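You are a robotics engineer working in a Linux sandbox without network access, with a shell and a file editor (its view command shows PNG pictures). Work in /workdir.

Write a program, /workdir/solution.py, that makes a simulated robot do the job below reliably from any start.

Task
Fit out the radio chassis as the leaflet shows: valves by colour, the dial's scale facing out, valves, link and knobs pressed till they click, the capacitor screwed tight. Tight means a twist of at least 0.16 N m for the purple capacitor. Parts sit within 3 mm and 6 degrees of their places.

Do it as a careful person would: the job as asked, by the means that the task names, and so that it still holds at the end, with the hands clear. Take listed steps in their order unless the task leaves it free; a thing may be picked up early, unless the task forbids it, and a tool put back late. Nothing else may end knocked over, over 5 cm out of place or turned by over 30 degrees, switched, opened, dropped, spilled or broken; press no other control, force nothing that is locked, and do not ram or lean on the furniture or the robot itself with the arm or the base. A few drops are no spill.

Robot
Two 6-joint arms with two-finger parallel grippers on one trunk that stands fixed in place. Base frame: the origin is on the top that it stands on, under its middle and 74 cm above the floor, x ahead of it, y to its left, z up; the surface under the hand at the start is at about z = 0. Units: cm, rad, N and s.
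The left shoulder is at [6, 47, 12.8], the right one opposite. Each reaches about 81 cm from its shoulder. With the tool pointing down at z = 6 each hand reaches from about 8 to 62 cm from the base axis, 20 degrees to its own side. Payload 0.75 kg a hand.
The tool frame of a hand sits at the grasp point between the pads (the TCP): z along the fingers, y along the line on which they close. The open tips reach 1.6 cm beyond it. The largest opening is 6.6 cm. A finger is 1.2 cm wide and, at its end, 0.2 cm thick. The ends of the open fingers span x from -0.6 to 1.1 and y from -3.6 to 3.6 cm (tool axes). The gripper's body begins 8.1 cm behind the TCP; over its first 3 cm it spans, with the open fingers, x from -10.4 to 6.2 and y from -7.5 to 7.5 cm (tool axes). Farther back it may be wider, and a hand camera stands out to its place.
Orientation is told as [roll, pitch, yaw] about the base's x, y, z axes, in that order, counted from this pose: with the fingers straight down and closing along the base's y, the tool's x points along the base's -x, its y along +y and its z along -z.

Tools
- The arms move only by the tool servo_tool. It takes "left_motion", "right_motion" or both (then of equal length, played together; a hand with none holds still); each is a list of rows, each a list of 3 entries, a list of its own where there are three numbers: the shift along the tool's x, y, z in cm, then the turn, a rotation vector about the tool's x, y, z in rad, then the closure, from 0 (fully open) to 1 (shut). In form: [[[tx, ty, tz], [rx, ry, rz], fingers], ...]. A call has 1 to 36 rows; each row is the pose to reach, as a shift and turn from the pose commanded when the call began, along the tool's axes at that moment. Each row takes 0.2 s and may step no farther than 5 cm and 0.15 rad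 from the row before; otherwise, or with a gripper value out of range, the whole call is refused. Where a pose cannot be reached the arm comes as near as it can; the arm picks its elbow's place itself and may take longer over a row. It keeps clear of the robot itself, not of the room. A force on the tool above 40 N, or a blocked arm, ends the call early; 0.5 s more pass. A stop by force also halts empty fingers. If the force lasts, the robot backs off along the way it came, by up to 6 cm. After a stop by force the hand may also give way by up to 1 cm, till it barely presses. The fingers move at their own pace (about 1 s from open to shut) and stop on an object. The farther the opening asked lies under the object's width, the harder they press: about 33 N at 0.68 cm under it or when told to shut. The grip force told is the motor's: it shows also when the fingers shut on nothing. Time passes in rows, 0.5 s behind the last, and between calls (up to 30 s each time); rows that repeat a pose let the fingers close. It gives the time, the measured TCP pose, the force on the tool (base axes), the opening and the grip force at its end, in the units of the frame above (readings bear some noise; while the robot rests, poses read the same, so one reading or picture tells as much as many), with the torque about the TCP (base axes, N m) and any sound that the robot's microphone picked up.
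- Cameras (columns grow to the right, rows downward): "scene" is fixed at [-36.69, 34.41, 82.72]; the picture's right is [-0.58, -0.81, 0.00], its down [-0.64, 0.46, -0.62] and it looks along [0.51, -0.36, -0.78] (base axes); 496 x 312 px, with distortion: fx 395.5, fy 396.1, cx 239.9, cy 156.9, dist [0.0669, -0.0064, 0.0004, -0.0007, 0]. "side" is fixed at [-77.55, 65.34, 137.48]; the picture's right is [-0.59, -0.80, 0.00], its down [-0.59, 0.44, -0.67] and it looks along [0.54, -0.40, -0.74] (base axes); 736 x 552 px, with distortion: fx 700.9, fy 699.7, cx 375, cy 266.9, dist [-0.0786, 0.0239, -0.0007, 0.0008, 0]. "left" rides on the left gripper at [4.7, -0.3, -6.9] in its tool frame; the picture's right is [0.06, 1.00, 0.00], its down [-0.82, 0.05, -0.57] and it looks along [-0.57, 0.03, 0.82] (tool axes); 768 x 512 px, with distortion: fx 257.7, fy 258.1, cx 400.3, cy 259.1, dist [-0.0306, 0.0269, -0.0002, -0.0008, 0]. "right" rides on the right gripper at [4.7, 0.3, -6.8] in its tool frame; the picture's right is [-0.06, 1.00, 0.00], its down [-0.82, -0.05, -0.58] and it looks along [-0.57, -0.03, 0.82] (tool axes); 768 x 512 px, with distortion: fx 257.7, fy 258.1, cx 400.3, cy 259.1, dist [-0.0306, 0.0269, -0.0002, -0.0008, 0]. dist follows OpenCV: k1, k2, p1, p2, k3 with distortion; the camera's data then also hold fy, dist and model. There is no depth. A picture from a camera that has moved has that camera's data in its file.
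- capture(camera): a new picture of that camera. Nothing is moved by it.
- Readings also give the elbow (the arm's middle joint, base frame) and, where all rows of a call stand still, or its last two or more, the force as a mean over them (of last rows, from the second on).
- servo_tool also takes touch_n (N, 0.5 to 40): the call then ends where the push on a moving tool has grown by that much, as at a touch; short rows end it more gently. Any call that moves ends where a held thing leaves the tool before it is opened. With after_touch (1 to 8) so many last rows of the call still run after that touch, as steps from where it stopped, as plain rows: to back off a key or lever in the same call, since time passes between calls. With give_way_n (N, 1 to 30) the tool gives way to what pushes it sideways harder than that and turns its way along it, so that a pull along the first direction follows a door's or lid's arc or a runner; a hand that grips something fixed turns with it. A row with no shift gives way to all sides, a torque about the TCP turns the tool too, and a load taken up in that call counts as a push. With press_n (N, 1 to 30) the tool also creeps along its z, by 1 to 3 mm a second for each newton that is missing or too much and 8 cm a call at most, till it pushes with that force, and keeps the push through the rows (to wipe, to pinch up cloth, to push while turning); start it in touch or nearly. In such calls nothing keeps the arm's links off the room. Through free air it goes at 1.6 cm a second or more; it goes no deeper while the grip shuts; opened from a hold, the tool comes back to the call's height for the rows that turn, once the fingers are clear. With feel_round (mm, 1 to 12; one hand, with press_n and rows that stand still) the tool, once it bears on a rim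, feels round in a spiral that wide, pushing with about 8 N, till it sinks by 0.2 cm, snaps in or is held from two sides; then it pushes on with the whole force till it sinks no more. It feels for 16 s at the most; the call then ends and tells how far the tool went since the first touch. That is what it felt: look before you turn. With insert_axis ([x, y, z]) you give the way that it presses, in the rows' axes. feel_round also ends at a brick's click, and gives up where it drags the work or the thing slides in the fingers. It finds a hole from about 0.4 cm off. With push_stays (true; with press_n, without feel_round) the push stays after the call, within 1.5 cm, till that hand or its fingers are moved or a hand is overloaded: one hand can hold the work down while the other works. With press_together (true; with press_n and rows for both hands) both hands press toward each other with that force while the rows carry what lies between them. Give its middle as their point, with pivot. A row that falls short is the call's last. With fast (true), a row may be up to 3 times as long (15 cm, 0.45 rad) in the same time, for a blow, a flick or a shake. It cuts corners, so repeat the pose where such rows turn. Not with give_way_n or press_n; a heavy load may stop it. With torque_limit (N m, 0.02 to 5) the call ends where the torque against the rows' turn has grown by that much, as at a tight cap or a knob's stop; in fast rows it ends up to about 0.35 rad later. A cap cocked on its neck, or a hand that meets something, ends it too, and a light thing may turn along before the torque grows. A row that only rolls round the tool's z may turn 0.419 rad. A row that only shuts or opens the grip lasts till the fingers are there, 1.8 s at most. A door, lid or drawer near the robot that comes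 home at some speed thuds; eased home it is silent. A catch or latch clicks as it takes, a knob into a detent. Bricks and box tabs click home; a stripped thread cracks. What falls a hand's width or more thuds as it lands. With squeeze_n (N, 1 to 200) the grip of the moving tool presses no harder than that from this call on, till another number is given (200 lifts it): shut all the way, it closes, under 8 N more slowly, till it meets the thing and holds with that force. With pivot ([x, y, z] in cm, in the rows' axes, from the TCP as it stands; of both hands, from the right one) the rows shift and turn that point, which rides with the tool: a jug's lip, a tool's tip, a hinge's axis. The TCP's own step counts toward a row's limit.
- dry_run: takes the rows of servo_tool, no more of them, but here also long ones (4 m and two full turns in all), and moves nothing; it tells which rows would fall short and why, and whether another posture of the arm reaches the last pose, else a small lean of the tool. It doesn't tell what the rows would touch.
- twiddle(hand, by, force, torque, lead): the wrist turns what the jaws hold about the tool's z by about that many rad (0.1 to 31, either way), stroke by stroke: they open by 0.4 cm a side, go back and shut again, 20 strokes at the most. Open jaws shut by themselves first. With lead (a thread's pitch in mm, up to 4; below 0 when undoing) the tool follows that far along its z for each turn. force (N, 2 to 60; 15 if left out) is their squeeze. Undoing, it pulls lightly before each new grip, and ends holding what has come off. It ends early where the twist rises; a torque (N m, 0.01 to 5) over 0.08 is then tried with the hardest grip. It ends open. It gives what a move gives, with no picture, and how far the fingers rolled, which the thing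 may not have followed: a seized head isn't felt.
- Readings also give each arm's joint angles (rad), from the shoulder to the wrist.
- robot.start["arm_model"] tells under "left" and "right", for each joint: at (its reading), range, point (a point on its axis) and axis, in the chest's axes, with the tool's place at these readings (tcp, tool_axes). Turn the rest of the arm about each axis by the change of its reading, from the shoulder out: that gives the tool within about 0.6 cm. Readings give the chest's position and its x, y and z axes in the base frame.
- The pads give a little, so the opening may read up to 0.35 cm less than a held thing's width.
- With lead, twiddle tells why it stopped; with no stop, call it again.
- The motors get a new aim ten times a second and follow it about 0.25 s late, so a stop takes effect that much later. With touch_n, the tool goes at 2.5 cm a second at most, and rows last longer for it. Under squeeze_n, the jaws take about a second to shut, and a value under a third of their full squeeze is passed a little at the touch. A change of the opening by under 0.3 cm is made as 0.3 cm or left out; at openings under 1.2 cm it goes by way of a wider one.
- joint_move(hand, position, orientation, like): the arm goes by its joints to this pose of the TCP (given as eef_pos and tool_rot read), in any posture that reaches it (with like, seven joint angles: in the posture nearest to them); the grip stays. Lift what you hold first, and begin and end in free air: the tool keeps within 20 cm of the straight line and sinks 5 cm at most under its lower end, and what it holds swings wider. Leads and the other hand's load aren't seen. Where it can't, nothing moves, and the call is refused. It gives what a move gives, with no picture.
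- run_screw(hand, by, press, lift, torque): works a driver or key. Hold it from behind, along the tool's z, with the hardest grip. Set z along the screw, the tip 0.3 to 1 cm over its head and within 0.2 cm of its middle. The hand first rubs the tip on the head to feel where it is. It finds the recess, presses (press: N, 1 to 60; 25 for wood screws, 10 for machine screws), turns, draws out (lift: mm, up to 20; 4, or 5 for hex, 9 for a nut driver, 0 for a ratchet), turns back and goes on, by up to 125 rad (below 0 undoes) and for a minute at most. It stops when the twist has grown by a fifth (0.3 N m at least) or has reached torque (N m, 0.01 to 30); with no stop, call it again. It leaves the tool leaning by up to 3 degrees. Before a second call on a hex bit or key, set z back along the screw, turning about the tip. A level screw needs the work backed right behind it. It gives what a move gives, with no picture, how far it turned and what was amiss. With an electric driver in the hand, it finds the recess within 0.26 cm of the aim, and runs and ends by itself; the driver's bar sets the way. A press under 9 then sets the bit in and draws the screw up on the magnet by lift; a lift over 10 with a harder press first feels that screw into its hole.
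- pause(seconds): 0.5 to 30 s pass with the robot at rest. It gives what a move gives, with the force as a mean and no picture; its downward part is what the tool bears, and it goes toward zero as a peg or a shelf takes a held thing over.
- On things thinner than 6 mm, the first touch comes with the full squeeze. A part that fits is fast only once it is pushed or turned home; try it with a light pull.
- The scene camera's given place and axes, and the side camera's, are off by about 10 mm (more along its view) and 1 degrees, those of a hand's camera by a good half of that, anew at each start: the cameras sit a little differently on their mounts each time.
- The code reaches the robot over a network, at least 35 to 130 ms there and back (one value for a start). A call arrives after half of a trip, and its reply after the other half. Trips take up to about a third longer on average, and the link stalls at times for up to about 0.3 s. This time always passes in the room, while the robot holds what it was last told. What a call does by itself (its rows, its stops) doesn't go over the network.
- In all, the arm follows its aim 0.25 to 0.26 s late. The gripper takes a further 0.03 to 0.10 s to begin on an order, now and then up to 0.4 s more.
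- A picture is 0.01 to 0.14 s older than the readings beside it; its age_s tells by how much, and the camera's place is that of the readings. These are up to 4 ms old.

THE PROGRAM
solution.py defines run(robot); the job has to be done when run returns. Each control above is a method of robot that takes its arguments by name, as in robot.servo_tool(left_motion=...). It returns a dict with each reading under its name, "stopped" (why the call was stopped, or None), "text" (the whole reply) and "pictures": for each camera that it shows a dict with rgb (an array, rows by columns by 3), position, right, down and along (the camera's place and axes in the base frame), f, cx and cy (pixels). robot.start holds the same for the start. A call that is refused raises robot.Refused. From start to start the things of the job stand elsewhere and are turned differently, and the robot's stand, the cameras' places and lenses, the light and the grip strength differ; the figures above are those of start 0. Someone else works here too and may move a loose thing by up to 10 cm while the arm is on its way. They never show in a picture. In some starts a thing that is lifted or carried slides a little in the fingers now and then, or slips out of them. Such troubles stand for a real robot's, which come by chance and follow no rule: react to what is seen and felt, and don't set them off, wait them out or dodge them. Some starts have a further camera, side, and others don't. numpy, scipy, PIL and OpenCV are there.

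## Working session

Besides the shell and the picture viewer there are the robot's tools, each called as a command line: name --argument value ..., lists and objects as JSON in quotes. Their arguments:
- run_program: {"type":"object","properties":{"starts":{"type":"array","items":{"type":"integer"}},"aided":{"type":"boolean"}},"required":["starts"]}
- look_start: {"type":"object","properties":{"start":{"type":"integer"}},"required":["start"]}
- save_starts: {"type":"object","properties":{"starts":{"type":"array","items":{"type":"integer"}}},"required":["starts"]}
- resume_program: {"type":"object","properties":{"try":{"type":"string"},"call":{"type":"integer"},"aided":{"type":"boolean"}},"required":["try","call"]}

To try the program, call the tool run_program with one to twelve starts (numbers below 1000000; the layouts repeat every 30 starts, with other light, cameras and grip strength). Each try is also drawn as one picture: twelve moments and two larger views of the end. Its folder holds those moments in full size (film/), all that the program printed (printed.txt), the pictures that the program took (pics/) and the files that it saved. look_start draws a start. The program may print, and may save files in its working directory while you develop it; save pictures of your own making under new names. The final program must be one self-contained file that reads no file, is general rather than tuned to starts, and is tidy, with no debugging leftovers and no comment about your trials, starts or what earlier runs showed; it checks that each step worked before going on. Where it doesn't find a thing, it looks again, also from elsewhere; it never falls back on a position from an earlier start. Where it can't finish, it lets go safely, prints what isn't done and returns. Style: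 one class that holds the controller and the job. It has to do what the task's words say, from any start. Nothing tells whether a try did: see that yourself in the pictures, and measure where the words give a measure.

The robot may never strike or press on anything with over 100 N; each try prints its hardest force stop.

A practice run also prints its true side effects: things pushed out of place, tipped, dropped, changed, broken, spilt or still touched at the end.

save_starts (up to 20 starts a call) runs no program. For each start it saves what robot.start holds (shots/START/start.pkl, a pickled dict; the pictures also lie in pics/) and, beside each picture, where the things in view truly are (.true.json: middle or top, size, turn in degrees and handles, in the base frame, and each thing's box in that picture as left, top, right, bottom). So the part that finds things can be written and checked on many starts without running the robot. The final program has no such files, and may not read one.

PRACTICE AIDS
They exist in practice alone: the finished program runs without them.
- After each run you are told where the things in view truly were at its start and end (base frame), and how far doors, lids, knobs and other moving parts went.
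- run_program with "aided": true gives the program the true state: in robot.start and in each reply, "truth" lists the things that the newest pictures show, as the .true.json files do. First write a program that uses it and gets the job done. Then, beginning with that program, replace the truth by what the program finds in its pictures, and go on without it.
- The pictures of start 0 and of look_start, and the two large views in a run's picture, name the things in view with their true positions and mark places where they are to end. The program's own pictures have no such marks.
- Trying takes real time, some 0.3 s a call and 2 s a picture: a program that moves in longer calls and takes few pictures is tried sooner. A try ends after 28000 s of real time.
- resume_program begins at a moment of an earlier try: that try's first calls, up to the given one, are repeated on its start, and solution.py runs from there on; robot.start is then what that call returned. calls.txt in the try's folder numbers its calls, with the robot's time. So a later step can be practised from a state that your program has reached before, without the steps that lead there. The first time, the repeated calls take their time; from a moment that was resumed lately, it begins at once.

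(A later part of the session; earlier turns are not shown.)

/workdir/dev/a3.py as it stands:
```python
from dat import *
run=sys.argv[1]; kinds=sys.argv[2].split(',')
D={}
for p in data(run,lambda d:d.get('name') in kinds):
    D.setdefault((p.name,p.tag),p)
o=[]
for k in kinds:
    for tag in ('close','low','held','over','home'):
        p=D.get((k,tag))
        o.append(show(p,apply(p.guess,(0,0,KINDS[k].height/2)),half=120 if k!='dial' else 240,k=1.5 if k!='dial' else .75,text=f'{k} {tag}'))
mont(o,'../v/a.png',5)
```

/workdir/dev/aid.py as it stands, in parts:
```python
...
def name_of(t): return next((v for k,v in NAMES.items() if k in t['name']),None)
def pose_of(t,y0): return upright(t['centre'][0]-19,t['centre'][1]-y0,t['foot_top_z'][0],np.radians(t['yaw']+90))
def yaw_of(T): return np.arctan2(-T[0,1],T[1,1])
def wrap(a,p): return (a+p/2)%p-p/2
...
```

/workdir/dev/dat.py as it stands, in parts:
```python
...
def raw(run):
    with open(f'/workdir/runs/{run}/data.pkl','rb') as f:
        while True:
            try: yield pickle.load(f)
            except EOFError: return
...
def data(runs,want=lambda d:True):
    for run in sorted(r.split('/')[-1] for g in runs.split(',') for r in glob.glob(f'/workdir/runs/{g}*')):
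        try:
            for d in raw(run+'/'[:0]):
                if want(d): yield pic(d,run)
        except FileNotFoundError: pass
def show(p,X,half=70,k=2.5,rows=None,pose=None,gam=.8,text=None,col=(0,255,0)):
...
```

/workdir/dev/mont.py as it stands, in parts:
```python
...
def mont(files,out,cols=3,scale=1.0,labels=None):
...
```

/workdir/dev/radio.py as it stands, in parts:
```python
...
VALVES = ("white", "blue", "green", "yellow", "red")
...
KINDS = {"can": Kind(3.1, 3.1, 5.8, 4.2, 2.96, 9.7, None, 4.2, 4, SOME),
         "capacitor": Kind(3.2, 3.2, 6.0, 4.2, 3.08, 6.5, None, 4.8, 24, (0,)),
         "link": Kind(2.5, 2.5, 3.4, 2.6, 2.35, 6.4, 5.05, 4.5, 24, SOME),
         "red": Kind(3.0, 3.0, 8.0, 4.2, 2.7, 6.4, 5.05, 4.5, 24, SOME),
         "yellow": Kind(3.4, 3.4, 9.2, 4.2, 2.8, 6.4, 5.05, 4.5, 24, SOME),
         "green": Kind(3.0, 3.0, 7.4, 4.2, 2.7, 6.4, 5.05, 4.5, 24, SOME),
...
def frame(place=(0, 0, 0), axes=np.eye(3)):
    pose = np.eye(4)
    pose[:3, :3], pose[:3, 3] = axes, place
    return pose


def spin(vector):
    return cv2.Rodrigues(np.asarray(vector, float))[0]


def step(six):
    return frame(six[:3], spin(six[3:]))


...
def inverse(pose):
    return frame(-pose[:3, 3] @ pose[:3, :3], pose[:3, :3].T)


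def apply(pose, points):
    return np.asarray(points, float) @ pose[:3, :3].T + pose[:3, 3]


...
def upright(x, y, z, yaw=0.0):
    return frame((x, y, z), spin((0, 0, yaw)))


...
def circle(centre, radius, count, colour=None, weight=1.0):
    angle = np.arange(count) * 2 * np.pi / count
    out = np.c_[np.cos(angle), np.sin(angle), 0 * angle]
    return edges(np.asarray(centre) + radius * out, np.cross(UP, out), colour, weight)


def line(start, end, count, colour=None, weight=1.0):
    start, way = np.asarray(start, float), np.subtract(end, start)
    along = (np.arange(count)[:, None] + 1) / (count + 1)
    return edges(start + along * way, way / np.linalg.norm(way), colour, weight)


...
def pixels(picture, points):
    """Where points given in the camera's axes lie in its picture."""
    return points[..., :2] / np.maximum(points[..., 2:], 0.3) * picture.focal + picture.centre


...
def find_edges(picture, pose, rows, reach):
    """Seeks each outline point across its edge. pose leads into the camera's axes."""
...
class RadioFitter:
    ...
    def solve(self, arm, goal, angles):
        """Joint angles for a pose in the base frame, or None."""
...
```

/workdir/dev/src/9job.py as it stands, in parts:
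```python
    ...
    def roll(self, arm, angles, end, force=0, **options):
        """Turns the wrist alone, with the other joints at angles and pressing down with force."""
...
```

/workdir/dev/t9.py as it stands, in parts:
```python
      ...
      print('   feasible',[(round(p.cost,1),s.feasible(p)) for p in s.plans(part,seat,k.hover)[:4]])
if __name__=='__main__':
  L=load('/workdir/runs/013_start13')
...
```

View /workdir/v/b.png

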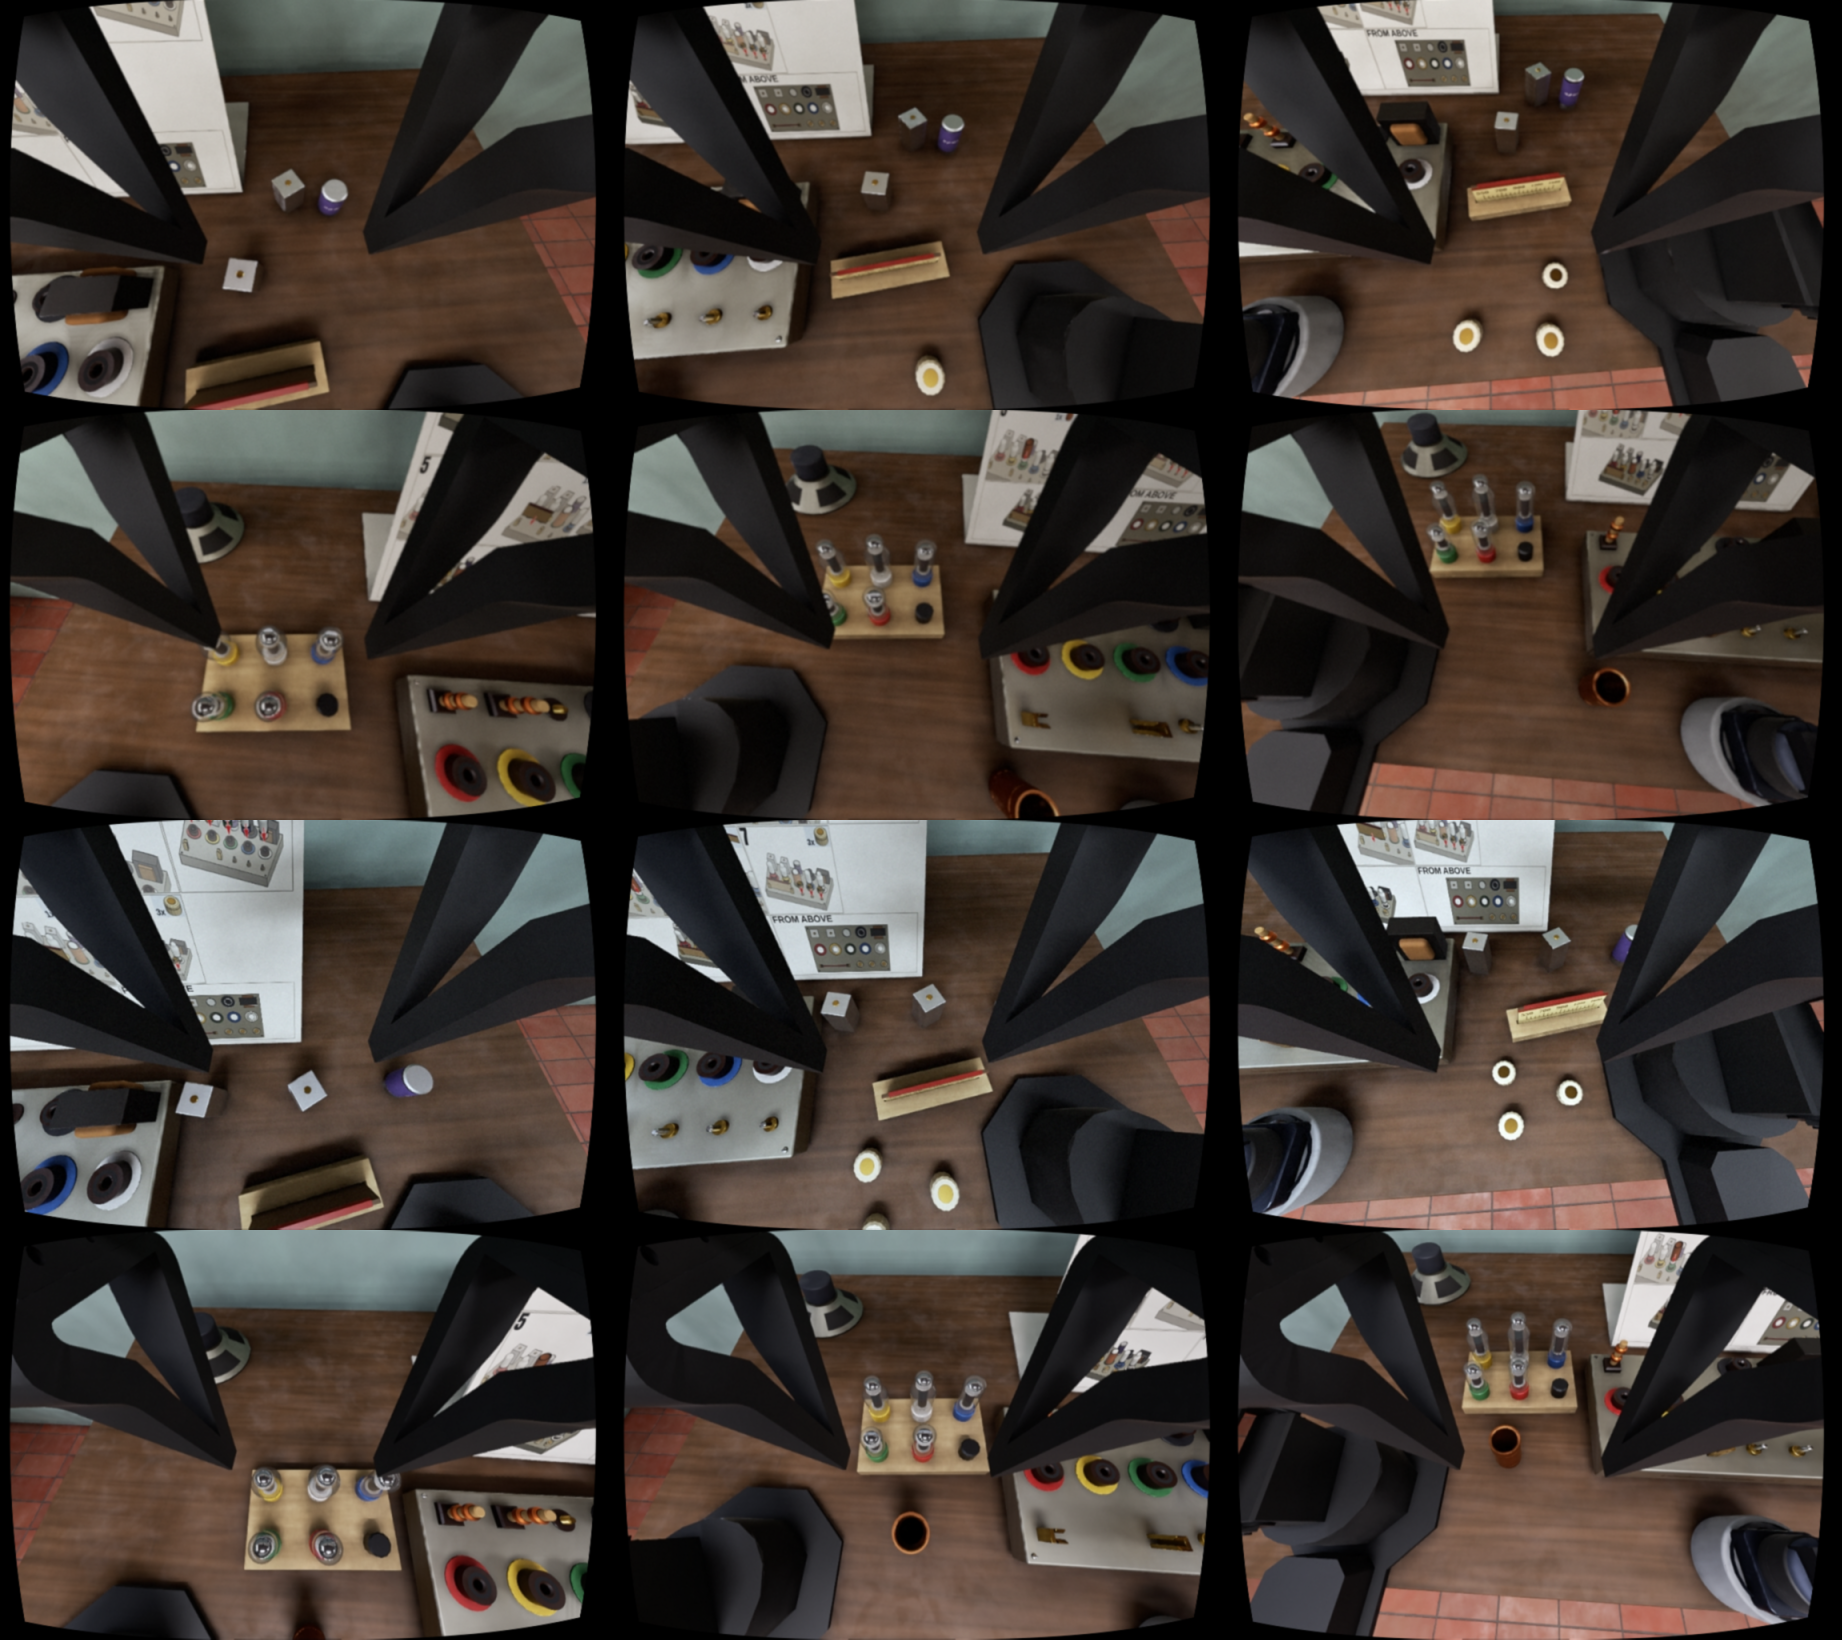

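View /workdir/v/a.png

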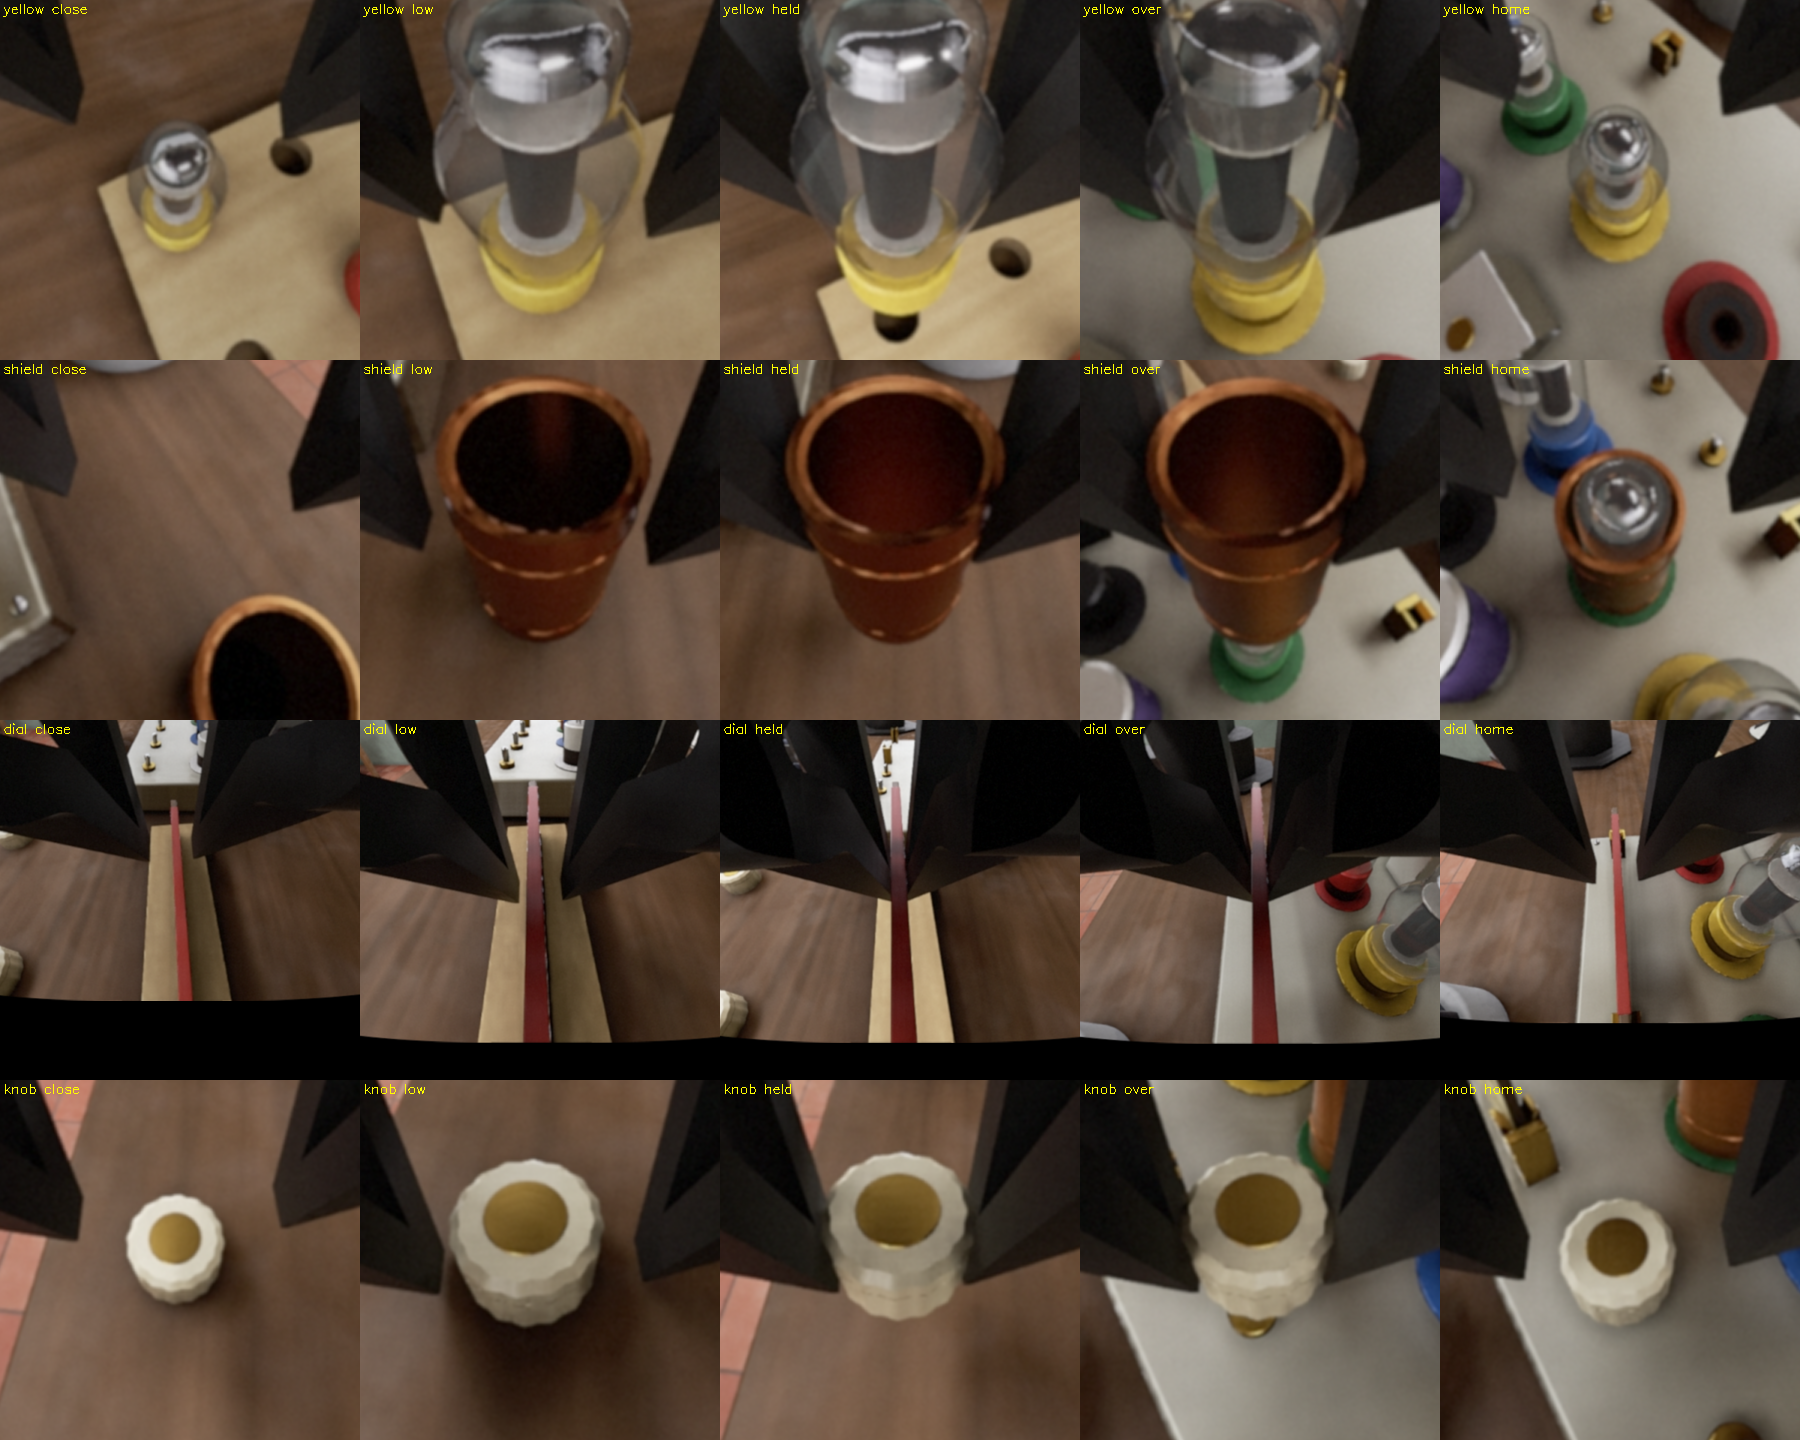

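```bash
cd /workdir/dev; python a3.py 015_start16 can,capacitor,link,white,green; python - <<'E'
from dat import *
import collections
c=collections.Counter()
import glob
for r in sorted(glob.glob('/workdir/runs/01[45]*')):
    for d in raw(r.split('/')[-1]): c[d.get('name'),d['tag']]+=1
for k in KINDS: print(k,[(t,c[k,t]) for t in ('close','low','held','over','home')])
E
```

```text
can [('close', 43), ('low', 42), ('held', 42), ('over', 71), ('home', 24)]
capacitor [('close', 22), ('low', 17), ('held', 17), ('over', 26), ('home', 10)]
link [('close', 10), ('low', 10), ('held', 10), ('over', 19), ('home', 10)]
red [('close', 10), ('low', 10), ('held', 10), ('over', 16), ('home', 10)]
yellow [('close', 10), ('low', 10), ('held', 10), ('over', 17), ('home', 10)]
green [('close', 10), ('low', 10), ('held', 10), ('over', 17), ('home', 10)]
blue [('close', 10), ('low', 10), ('held', 10), ('over', 20), ('home', 10)]
white [('close', 10), ('low', 10), ('held', 20), ('over', 9), ('home', 10)]
shield [('close', 12), ('low', 10), ('held', 10), ('over', 15), ('home', 10)]
dial [('close', 10), ('low', 10), ('held', 11), ('over', 22), ('home', 10)]
knob [('close', 32), ('low', 32), ('held', 32), ('over', 45), ('home', 26)]
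```

View /workdir/v/a.png

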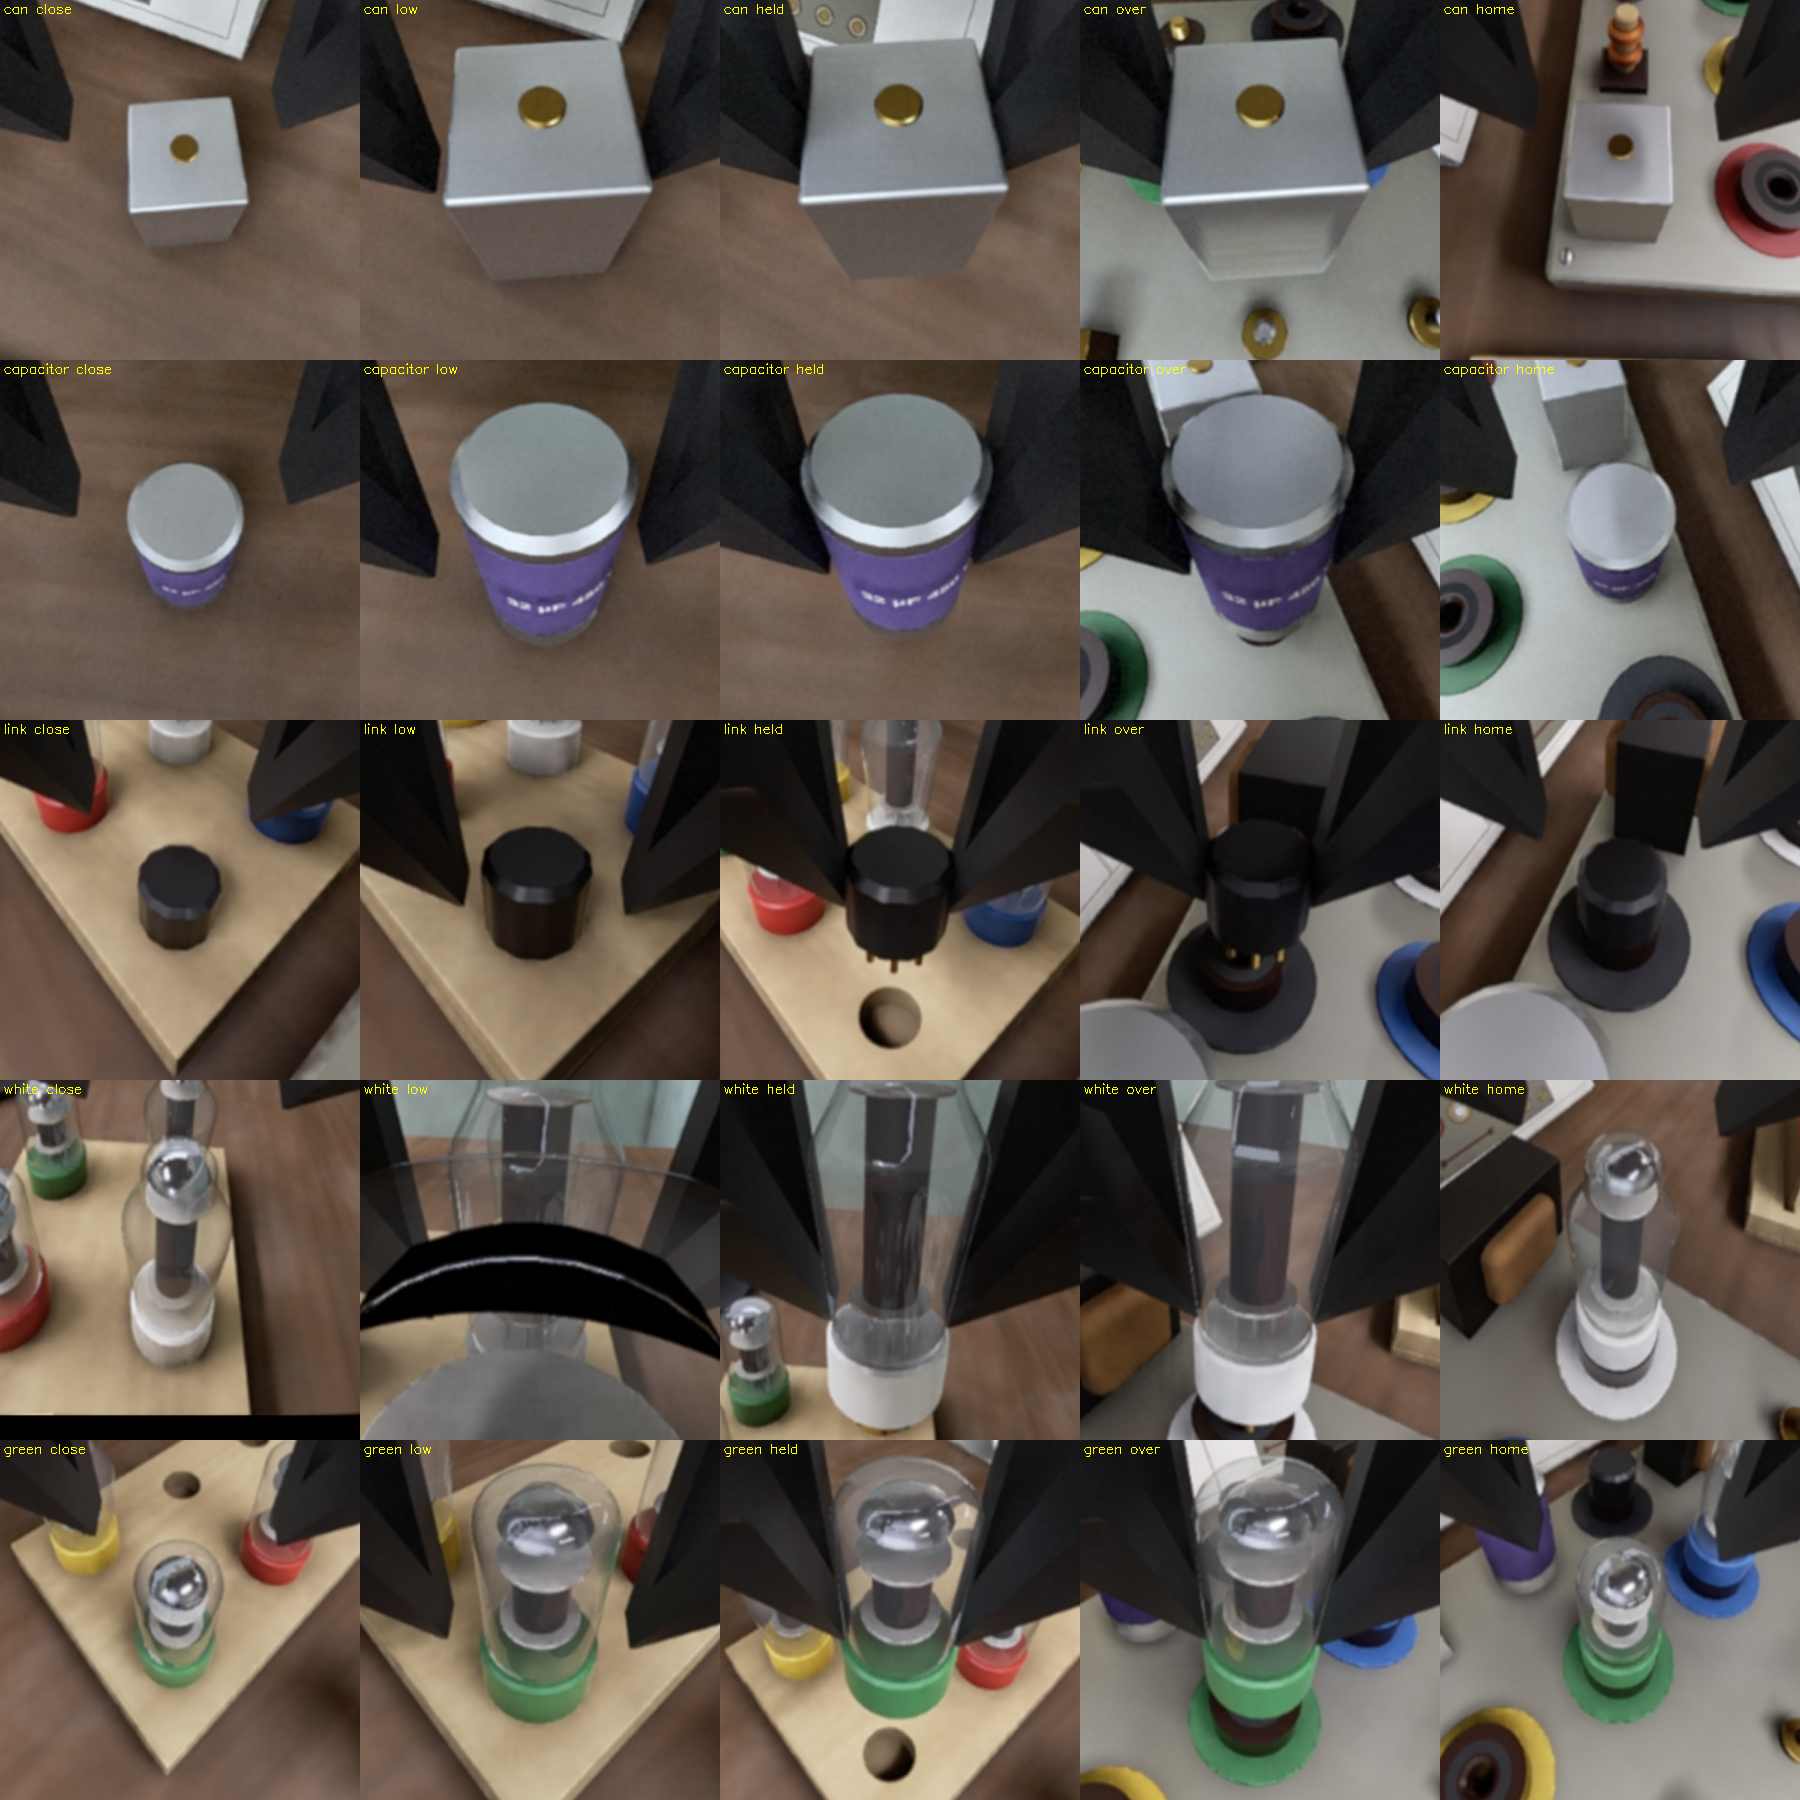

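```bash
cd /workdir/dev; cat > sh.py <<'E'
from dat import *
ROUND = circle((0, 0, 0), 1.005, 24)[:, :2]
SQUARE = np.array([[1, 1], [-1, 1], [-1, -1], [1, -1]])
MATS=['metal','brass','purple','black','cream','copper','dark','anode','mica','getter','scale','back','strip','pine','paper',*VALVES]
Shape=namedtuple('Shape','rows normals paints ids')
def body(plan, profile, pose=np.eye(4), pitch=0.4):
    corners = apply(pose, [np.c_[radius * plan, np.full(len(plan), z)] for radius, z, _ in profile])
    ahead = np.roll(corners, -1, 1)
    normals = np.cross(ahead[:-1] - corners[1:], ahead[1:] - corners[:-1])
    normals /= np.linalg.norm(normals, axis=2, keepdims=True)
    found = []
    for i, k in np.ndindex(normals.shape[:2]):
        for end, faces in ((ahead[i, k], [(i, k), (i - 1, k)]), (corners[i + 1, k], [(i, k - 1), (i, k)])):
            length = np.linalg.norm(end - corners[i, k])
            if length > 0.05 and faces[1][0] >= 0:
                found += [(row, [normals[face] for face in faces], [MATS.index(profile[j][2]) for j, _ in faces],i*2+(faces[0][0]==faces[1][0]))
                          for row in line(corners[i, k], end, max(1, int(length / pitch)))]
    return Shape(*map(np.array,zip(*found)))
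def join(*S): return Shape(*[np.concatenate([s[k]+(20*j if k==3 else 0) for j,s in enumerate(S)]) for k in range(4)])
def visible(S,eye):
    facing=((eye-S.rows[:,:3])[:,None]*S.normals).sum(2)>0
    keep=(facing[:,0]!=facing[:,1])|(facing[:,0]&((S.paints[:,0]!=S.paints[:,1])|((S.normals[:,0]*S.normals[:,1]).sum(1)<0.5)))
    return keep,facing
G={'can':dict(w=1.55,h=5.7,r=.38,d=5.8),'capacitor':dict(r0=1.55,z0=0,r1=1.58,z1=1.3,r2=1.58,z2=5.3,r3=1.58,z3=5.7,r4=1.35,z4=6.),
 'link':dict(r0=1.2,z0=1.15,r1=1.2,z1=3.2,r2=1.,z2=3.4),'shield':dict(r0=1.8,z0=0,r1=1.88,z1=6.5,r2=1.6,z2=6.6),'knob':dict(r0=1.4,z0=0,r1=1.4,z1=1.85,r2=.7,z2=2.),
 'dial':dict(t=.18,l=6.,h=5.5,ls=5.7)}
for v in VALVES: G[v]=dict(r0=1.47,z0=1.15,r1=1.47,z1=3.05,rm=1.,zm=3.7,ra=.72,zt=KINDS[v].height-2.4,rt=1.0)
def make(name,g):
    g=SimpleNamespace(**g)
    if name=='can': return join(body(SQUARE,[(0,0,'dark'),(g.w,0,'metal'),(g.w,g.h,'metal'),(0,g.h,'')]),body(ROUND[::2],[(1,g.d,'metal'),(g.r,g.d,'brass'),(0,g.d,'')]))
    if name=='capacitor': return body(ROUND,[(0,0,'metal'),(g.r0,g.z0,'metal'),(g.r1,g.z1,'purple'),(g.r2,g.z2,'metal'),(g.r3,g.z3,'metal'),(g.r4,g.z4,'metal'),(0,g.z4,'')])
    if name=='link': return body(ROUND,[(0,g.z0,'black'),(g.r0,g.z0,'black'),(g.r1,g.z1,'black'),(g.r2,g.z2,'black'),(0,g.z2,'')])
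    if name=='shield': return body(ROUND,[(0,0,'dark'),(g.r0,g.z0,'copper'),(g.r1,g.z1,'copper'),(g.r2,g.z2,'dark'),(0,g.z2,'')])
    if name=='knob': return body(ROUND,[(0,0,'cream'),(g.r0,g.z0,'cream'),(g.r1,g.z1,'cream'),(g.r2,g.z2,'brass'),(0,g.z2,'')])
    if name=='dial': return body(SQUARE*(g.h/2,g.l),[(0,-g.t,'scale'),(1,-g.t,'strip'),(1,g.t,'back'),(0,g.t,'')],frame((0,0,g.h/2),spin((0,np.pi/2,0))))
    return join(body(ROUND,[(0,g.z0,name),(g.r0,g.z0,name),(g.r1,g.z1,name),(0,g.z1,'')]),
      body(ROUND,[(0,g.zm,'mica'),(g.rm,g.zm,'mica'),(g.ra,g.zm,'anode'),(g.ra,g.zt,'')]),body(ROUND,[(0,g.zt,'mica'),(g.rt,g.zt,'mica'),(0,g.zt+.01,'')]))
def true_pose(p):
    c=[t for t in p.truth if name_of(t)==p.name]
    if not c: return None
    t=min(c,key=lambda t:np.linalg.norm((pose_of(t,p.y0)-p.guess)[:3,3])); q=pose_of(t,p.y0); k=KINDS[p.name]
    if t['tilt']>4 or np.linalg.norm((q-p.guess)[:3,3])>1.5: return None
    q[2,3]=t['centre'][2]-t['size'][2]/2
    return upright(*q[:3,3],yaw_of(p.guess)+(wrap(yaw_of(q)-yaw_of(p.guess),2*np.pi/k.turns) if k.turns<=4 else 0))
if __name__=='__main__':
    kinds=sys.argv[2].split(','); D={}
    for p in data(sys.argv[1],lambda d:d.get('name') in kinds and d['tag'] in('over','home')): D[p.name,p.tag]=p
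    o=[]
    for k in kinds:
        for tag in ('over','home'):
            p=D.get((k,tag)); S=make(k,G[k])
            if p is None: continue
            T=true_pose(p); keep,_=visible(S,(inverse(T)@p.pose)[:3,3]); h=(110 if tag=='over' else 70)*(1.3 if k in VALVES else 1)
            o.append(show(p,apply(T,(0,0,KINDS[k].height*.55)),half=h,k=220/h,rows=S.rows[keep],pose=T,text=f'{k} {tag}',gam=.6))
    mont(o,'../v/a.png',4)
E
python sh.py 015_start27 can,capacitor,link,shield,knob,blue,red,yellow
```

```text
(no output)
```

View /workdir/v/a.png

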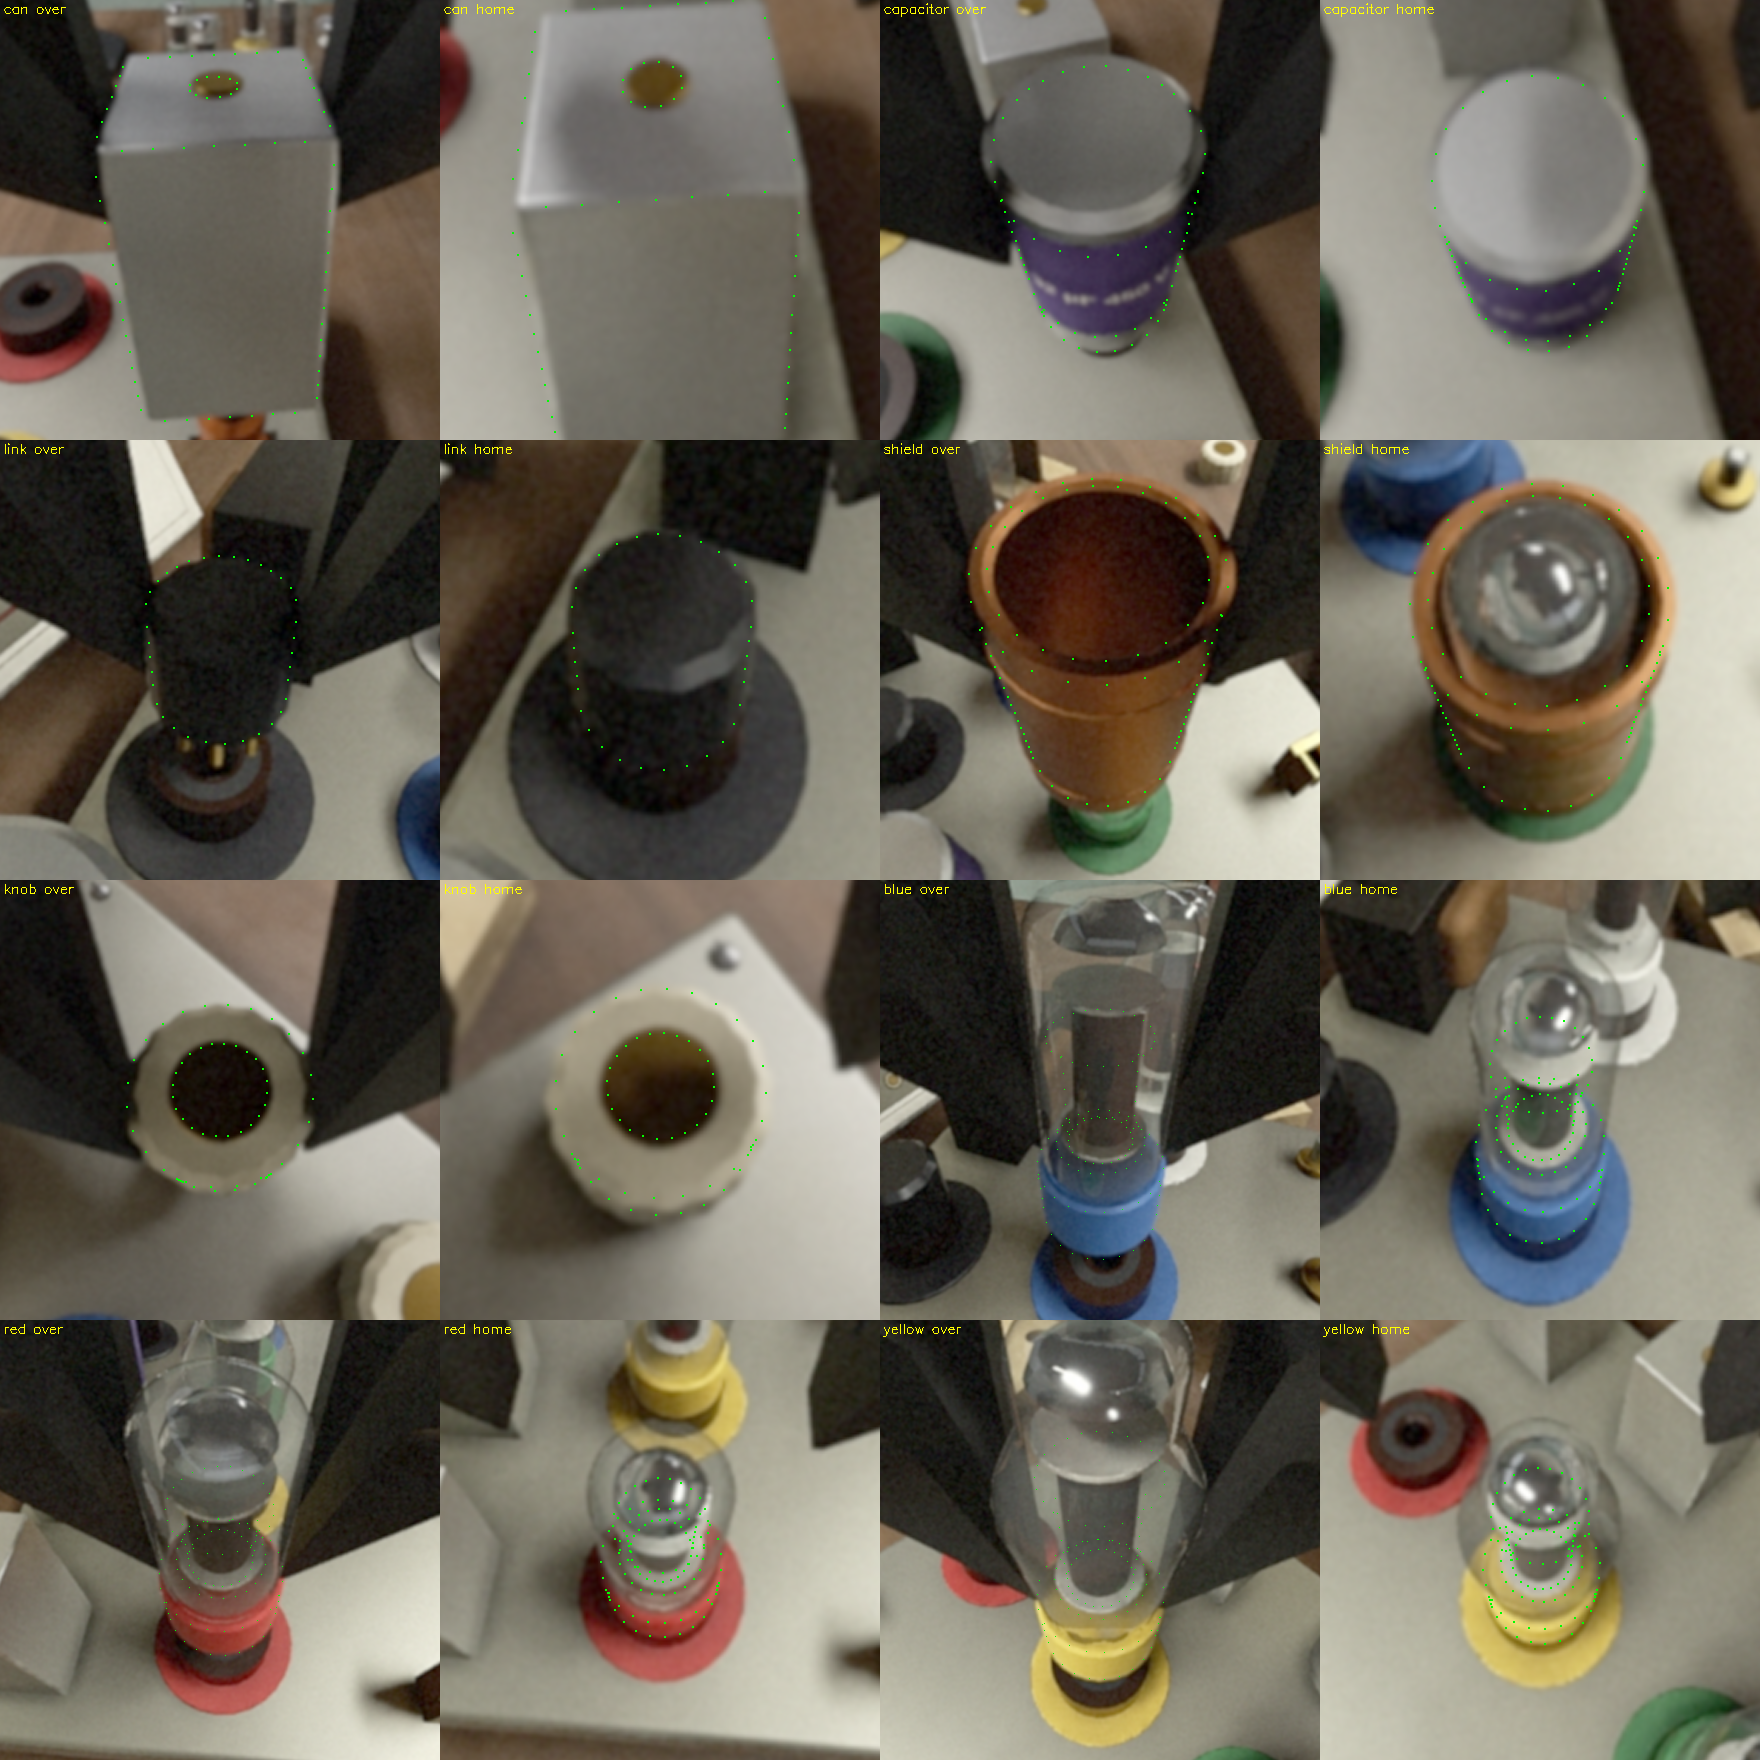

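```bash
cd /workdir/dev; cat > ba3.py <<'E'
from sh import *
import sh
def rows_of(name,S,eye):
    keep,facing=visible(S,eye)
    if name in VALVES:
        P=S.rows[:,:3]; v=(eye-P)[:,:2]; keep&=((P[:,:2]*v).sum(1)>-0.2*np.linalg.norm(v,axis=1)*np.linalg.norm(P[:,:2],axis=1))
        keep&=~np.isin(S.ids,[4,23,22+100])
    return keep
def adjust(name,P,g,fixed=()):
    keys=[k for k in g if k not in fixed]; g=dict(g); g0=np.array([g[k] for k in keys])
    for p in P: p.v=np.zeros(6)
    for reach in (6,4,3,3,2,2):
        S=make(name,g); dS=[]
        for k in keys:
            s=make(name,{**g,k:g[k]+1e-6}); dS.append((s.rows[:,:3]-S.rows[:,:3])/1e-6 if len(s.rows)==len(S.rows) else 0*S.rows[:,:3])
        n=len(keys); H=np.eye(n)/0.1**2; b=(np.array([g[k] for k in keys])-g0)/0.1**2; back=[]; sh_=[]
        for p in P:
            sp=np.r_[[.07 if p.tag in('over','home') else .25]*3,[.01 if p.tag in('over','held') else .004]*2,.03 if KINDS[name].turns<=4 else 1e-4]
            f=lambda v:inverse(p.pose)@p.T@step(v)
            keep=rows_of(name,S,inverse(f(p.v))[:3,3]); R=S.rows[keep]
            found,across,seen,good=find_edges(p,f(p.v),R,reach)
            m=lambda v,X:((pixels(p,apply(f(v),X))-found)*across).sum(1)
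            r=m(p.v,R[:,:3]); A=np.array([m(p.v+1e-4*e,R[:,:3])-r for e in np.eye(6)]).T/1e-4; B=np.array([m(p.v,R[:,:3]+1e-4*d[keep])-r for d in dS]).T/1e-4
            w=good/(1+(r/max(reach/3,.7))**2)**2*.3
            Haa=A.T@(w[:,None]*A)+np.diag(sp**-2); Hab=A.T@(w[:,None]*B); ba=A.T@(w*r)+p.v/sp**2
            H+=B.T@(w[:,None]*B)-Hab.T@np.linalg.solve(Haa,Hab); b+=B.T@(w*r)-Hab.T@np.linalg.solve(Haa,ba); back.append((Haa,Hab,ba))
            sh_.append((good&(abs(r)<1)).sum()/max(seen.sum(),1)); p.res=(S.ids[keep][seen],(good&(abs(r)<1))[seen])
        d=-np.linalg.solve(H,b)
        for k,x in zip(keys,d): g[k]+=x
        for p,(Haa,Hab,ba) in zip(P,back): p.v=p.v-np.linalg.solve(Haa,ba+Hab@d)
    print(name,len(P),{k:round(float(v),2) for k,v in g.items()},'share',np.mean(sh_).round(2))
    I=np.concatenate([p.res[0] for p in P]); Hh=np.concatenate([p.res[1] for p in P]); print('    ids',{int(i):(int((I==i).sum()/len(P)),round(float(Hh[I==i].mean()),2)) for i in np.unique(I)})
    return g
if __name__=='__main__':
  for v in VALVES: G[v]['zt']=KINDS[v].height-1.9
  G['capacitor'].update(z2=5.45)
  out={}
  for name in sys.argv[1].split(',') if len(sys.argv)>1 else KINDS:
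    P=[]
    for p in data('014,015',lambda d:d.get('name')==name and d['tag']!='slot'):
        p.T=true_pose(p)
        if p.T is not None and len(P)<110: p.shot=None; p.rgb=p.rgb; P.append(p)
    out[name]=adjust(name,P,G[name],('ls',)),[(p.run,p.n,p.T@step(p.v)) for p in P]
  pickle.dump(out,open('ba3.pkl','wb'))
E
time python ba3.py
```

```text
can 110 {'w': 1.52, 'h': 5.79, 'r': 0.41, 'd': 5.93} share 0.73
    ids {2: (7, 0.67), 3: (27, 0.77), 4: (20, 0.76), 22: (12, 0.63)}
capacitor 86 {'r0': 1.57, 'z0': 0.01, 'r1': 1.6, 'z1': 1.24, 'r2': 1.56, 'z2': 5.52, 'r3': 1.6, 'z3': 5.73, 'r4': 1.41, 'z4': 6.09} share 0.64
    ids {2: (8, 0.63), 3: (6, 0.81), 4: (9, 0.63), 5: (14, 0.66), 6: (7, 0.56), 7: (1, 0.58), 8: (6, 0.6), 9: (1, 0.6), 10: (21, 0.61)}
link 59 {'r0': 1.24, 'z0': 1.18, 'r1': 1.24, 'z1': 3.22, 'r2': 1.04, 'z2': 3.42} share 0.66
    ids {2: (10, 0.61), 3: (5, 0.59), 4: (7, 0.71), 5: (1, 0.73), 6: (3, 0.77)}
red 56 {'r0': 1.48, 'z0': 1.18, 'r1': 1.49, 'z1': 3.05, 'rm': 0.96, 'zm': 3.63, 'ra': 0.7, 'zt': 6.11, 'rt': 0.98} share 0.48
    ids {2: (9, 0.64), 3: (7, 0.7), 22: (11, 0.47), 24: (12, 0.4), 25: (12, 0.38), 42: (10, 0.4)}
yellow 57 {'r0': 1.45, 'z0': 1.14, 'r1': 1.46, 'z1': 3.05, 'rm': 0.96, 'zm': 3.6, 'ra': 0.7, 'zt': 7.32, 'rt': 0.97} share 0.43
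    ids {2: (9, 0.52), 3: (7, 0.51), 22: (11, 0.42), 24: (12, 0.37), 25: (18, 0.45), 42: (10, 0.34)}
green 57 {'r0': 1.49, 'z0': 1.24, 'r1': 1.49, 'z1': 3.05, 'rm': 0.96, 'zm': 3.6, 'ra': 0.7, 'zt': 5.51, 'rt': 0.98} share 0.47
    ids {2: (9, 0.64), 3: (7, 0.64), 22: (12, 0.41), 24: (12, 0.43), 25: (8, 0.38), 42: (11, 0.36)}
blue 60 {'r0': 1.48, 'z0': 1.23, 'r1': 1.49, 'z1': 3.05, 'rm': 0.93, 'zm': 3.59, 'ra': 0.67, 'zt': 6.92, 'rt': 0.99} share 0.47
    ids {2: (9, 0.72), 3: (7, 0.72), 22: (12, 0.34), 24: (12, 0.45), 25: (16, 0.46), 42: (11, 0.29)}
white 58 {'r0': 1.49, 'z0': 1.13, 'r1': 1.47, 'z1': 3.05, 'rm': 0.96, 'zm': 3.69, 'ra': 0.7, 'zt': 7.99, 'rt': 0.97} share 0.37
    ids {2: (4, 0.62), 3: (3, 0.51), 22: (6, 0.43), 24: (7, 0.41), 25: (14, 0.51), 42: (5, 0.3)}
shield 55 {'r0': 1.85, 'z0': 0.02, 'r1': 1.86, 'z1': 6.51, 'r2': 1.6, 'z2': 6.57} share 0.46
    ids {2: (8, 0.5), 3: (26, 0.46), 4: (19, 0.42), 6: (21, 0.44)}
dial 58 {'t': 0.23, 'l': 5.96, 'h': 5.48, 'ls': 5.7} share 0.73
    ids {2: (38, 0.69), 3: (1, 0.52), 4: (26, 0.8)}
knob 110 {'r0': 1.46, 'z0': 0.02, 'r1': 1.46, 'z1': 1.84, 'r2': 0.79, 'z2': 2.07} share 0.71
    ids {2: (8, 0.68), 3: (5, 0.77), 4: (19, 0.69), 6: (24, 0.73)}
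real	0m20.311s
user	0m22.865s
sys	0m1.199s
```

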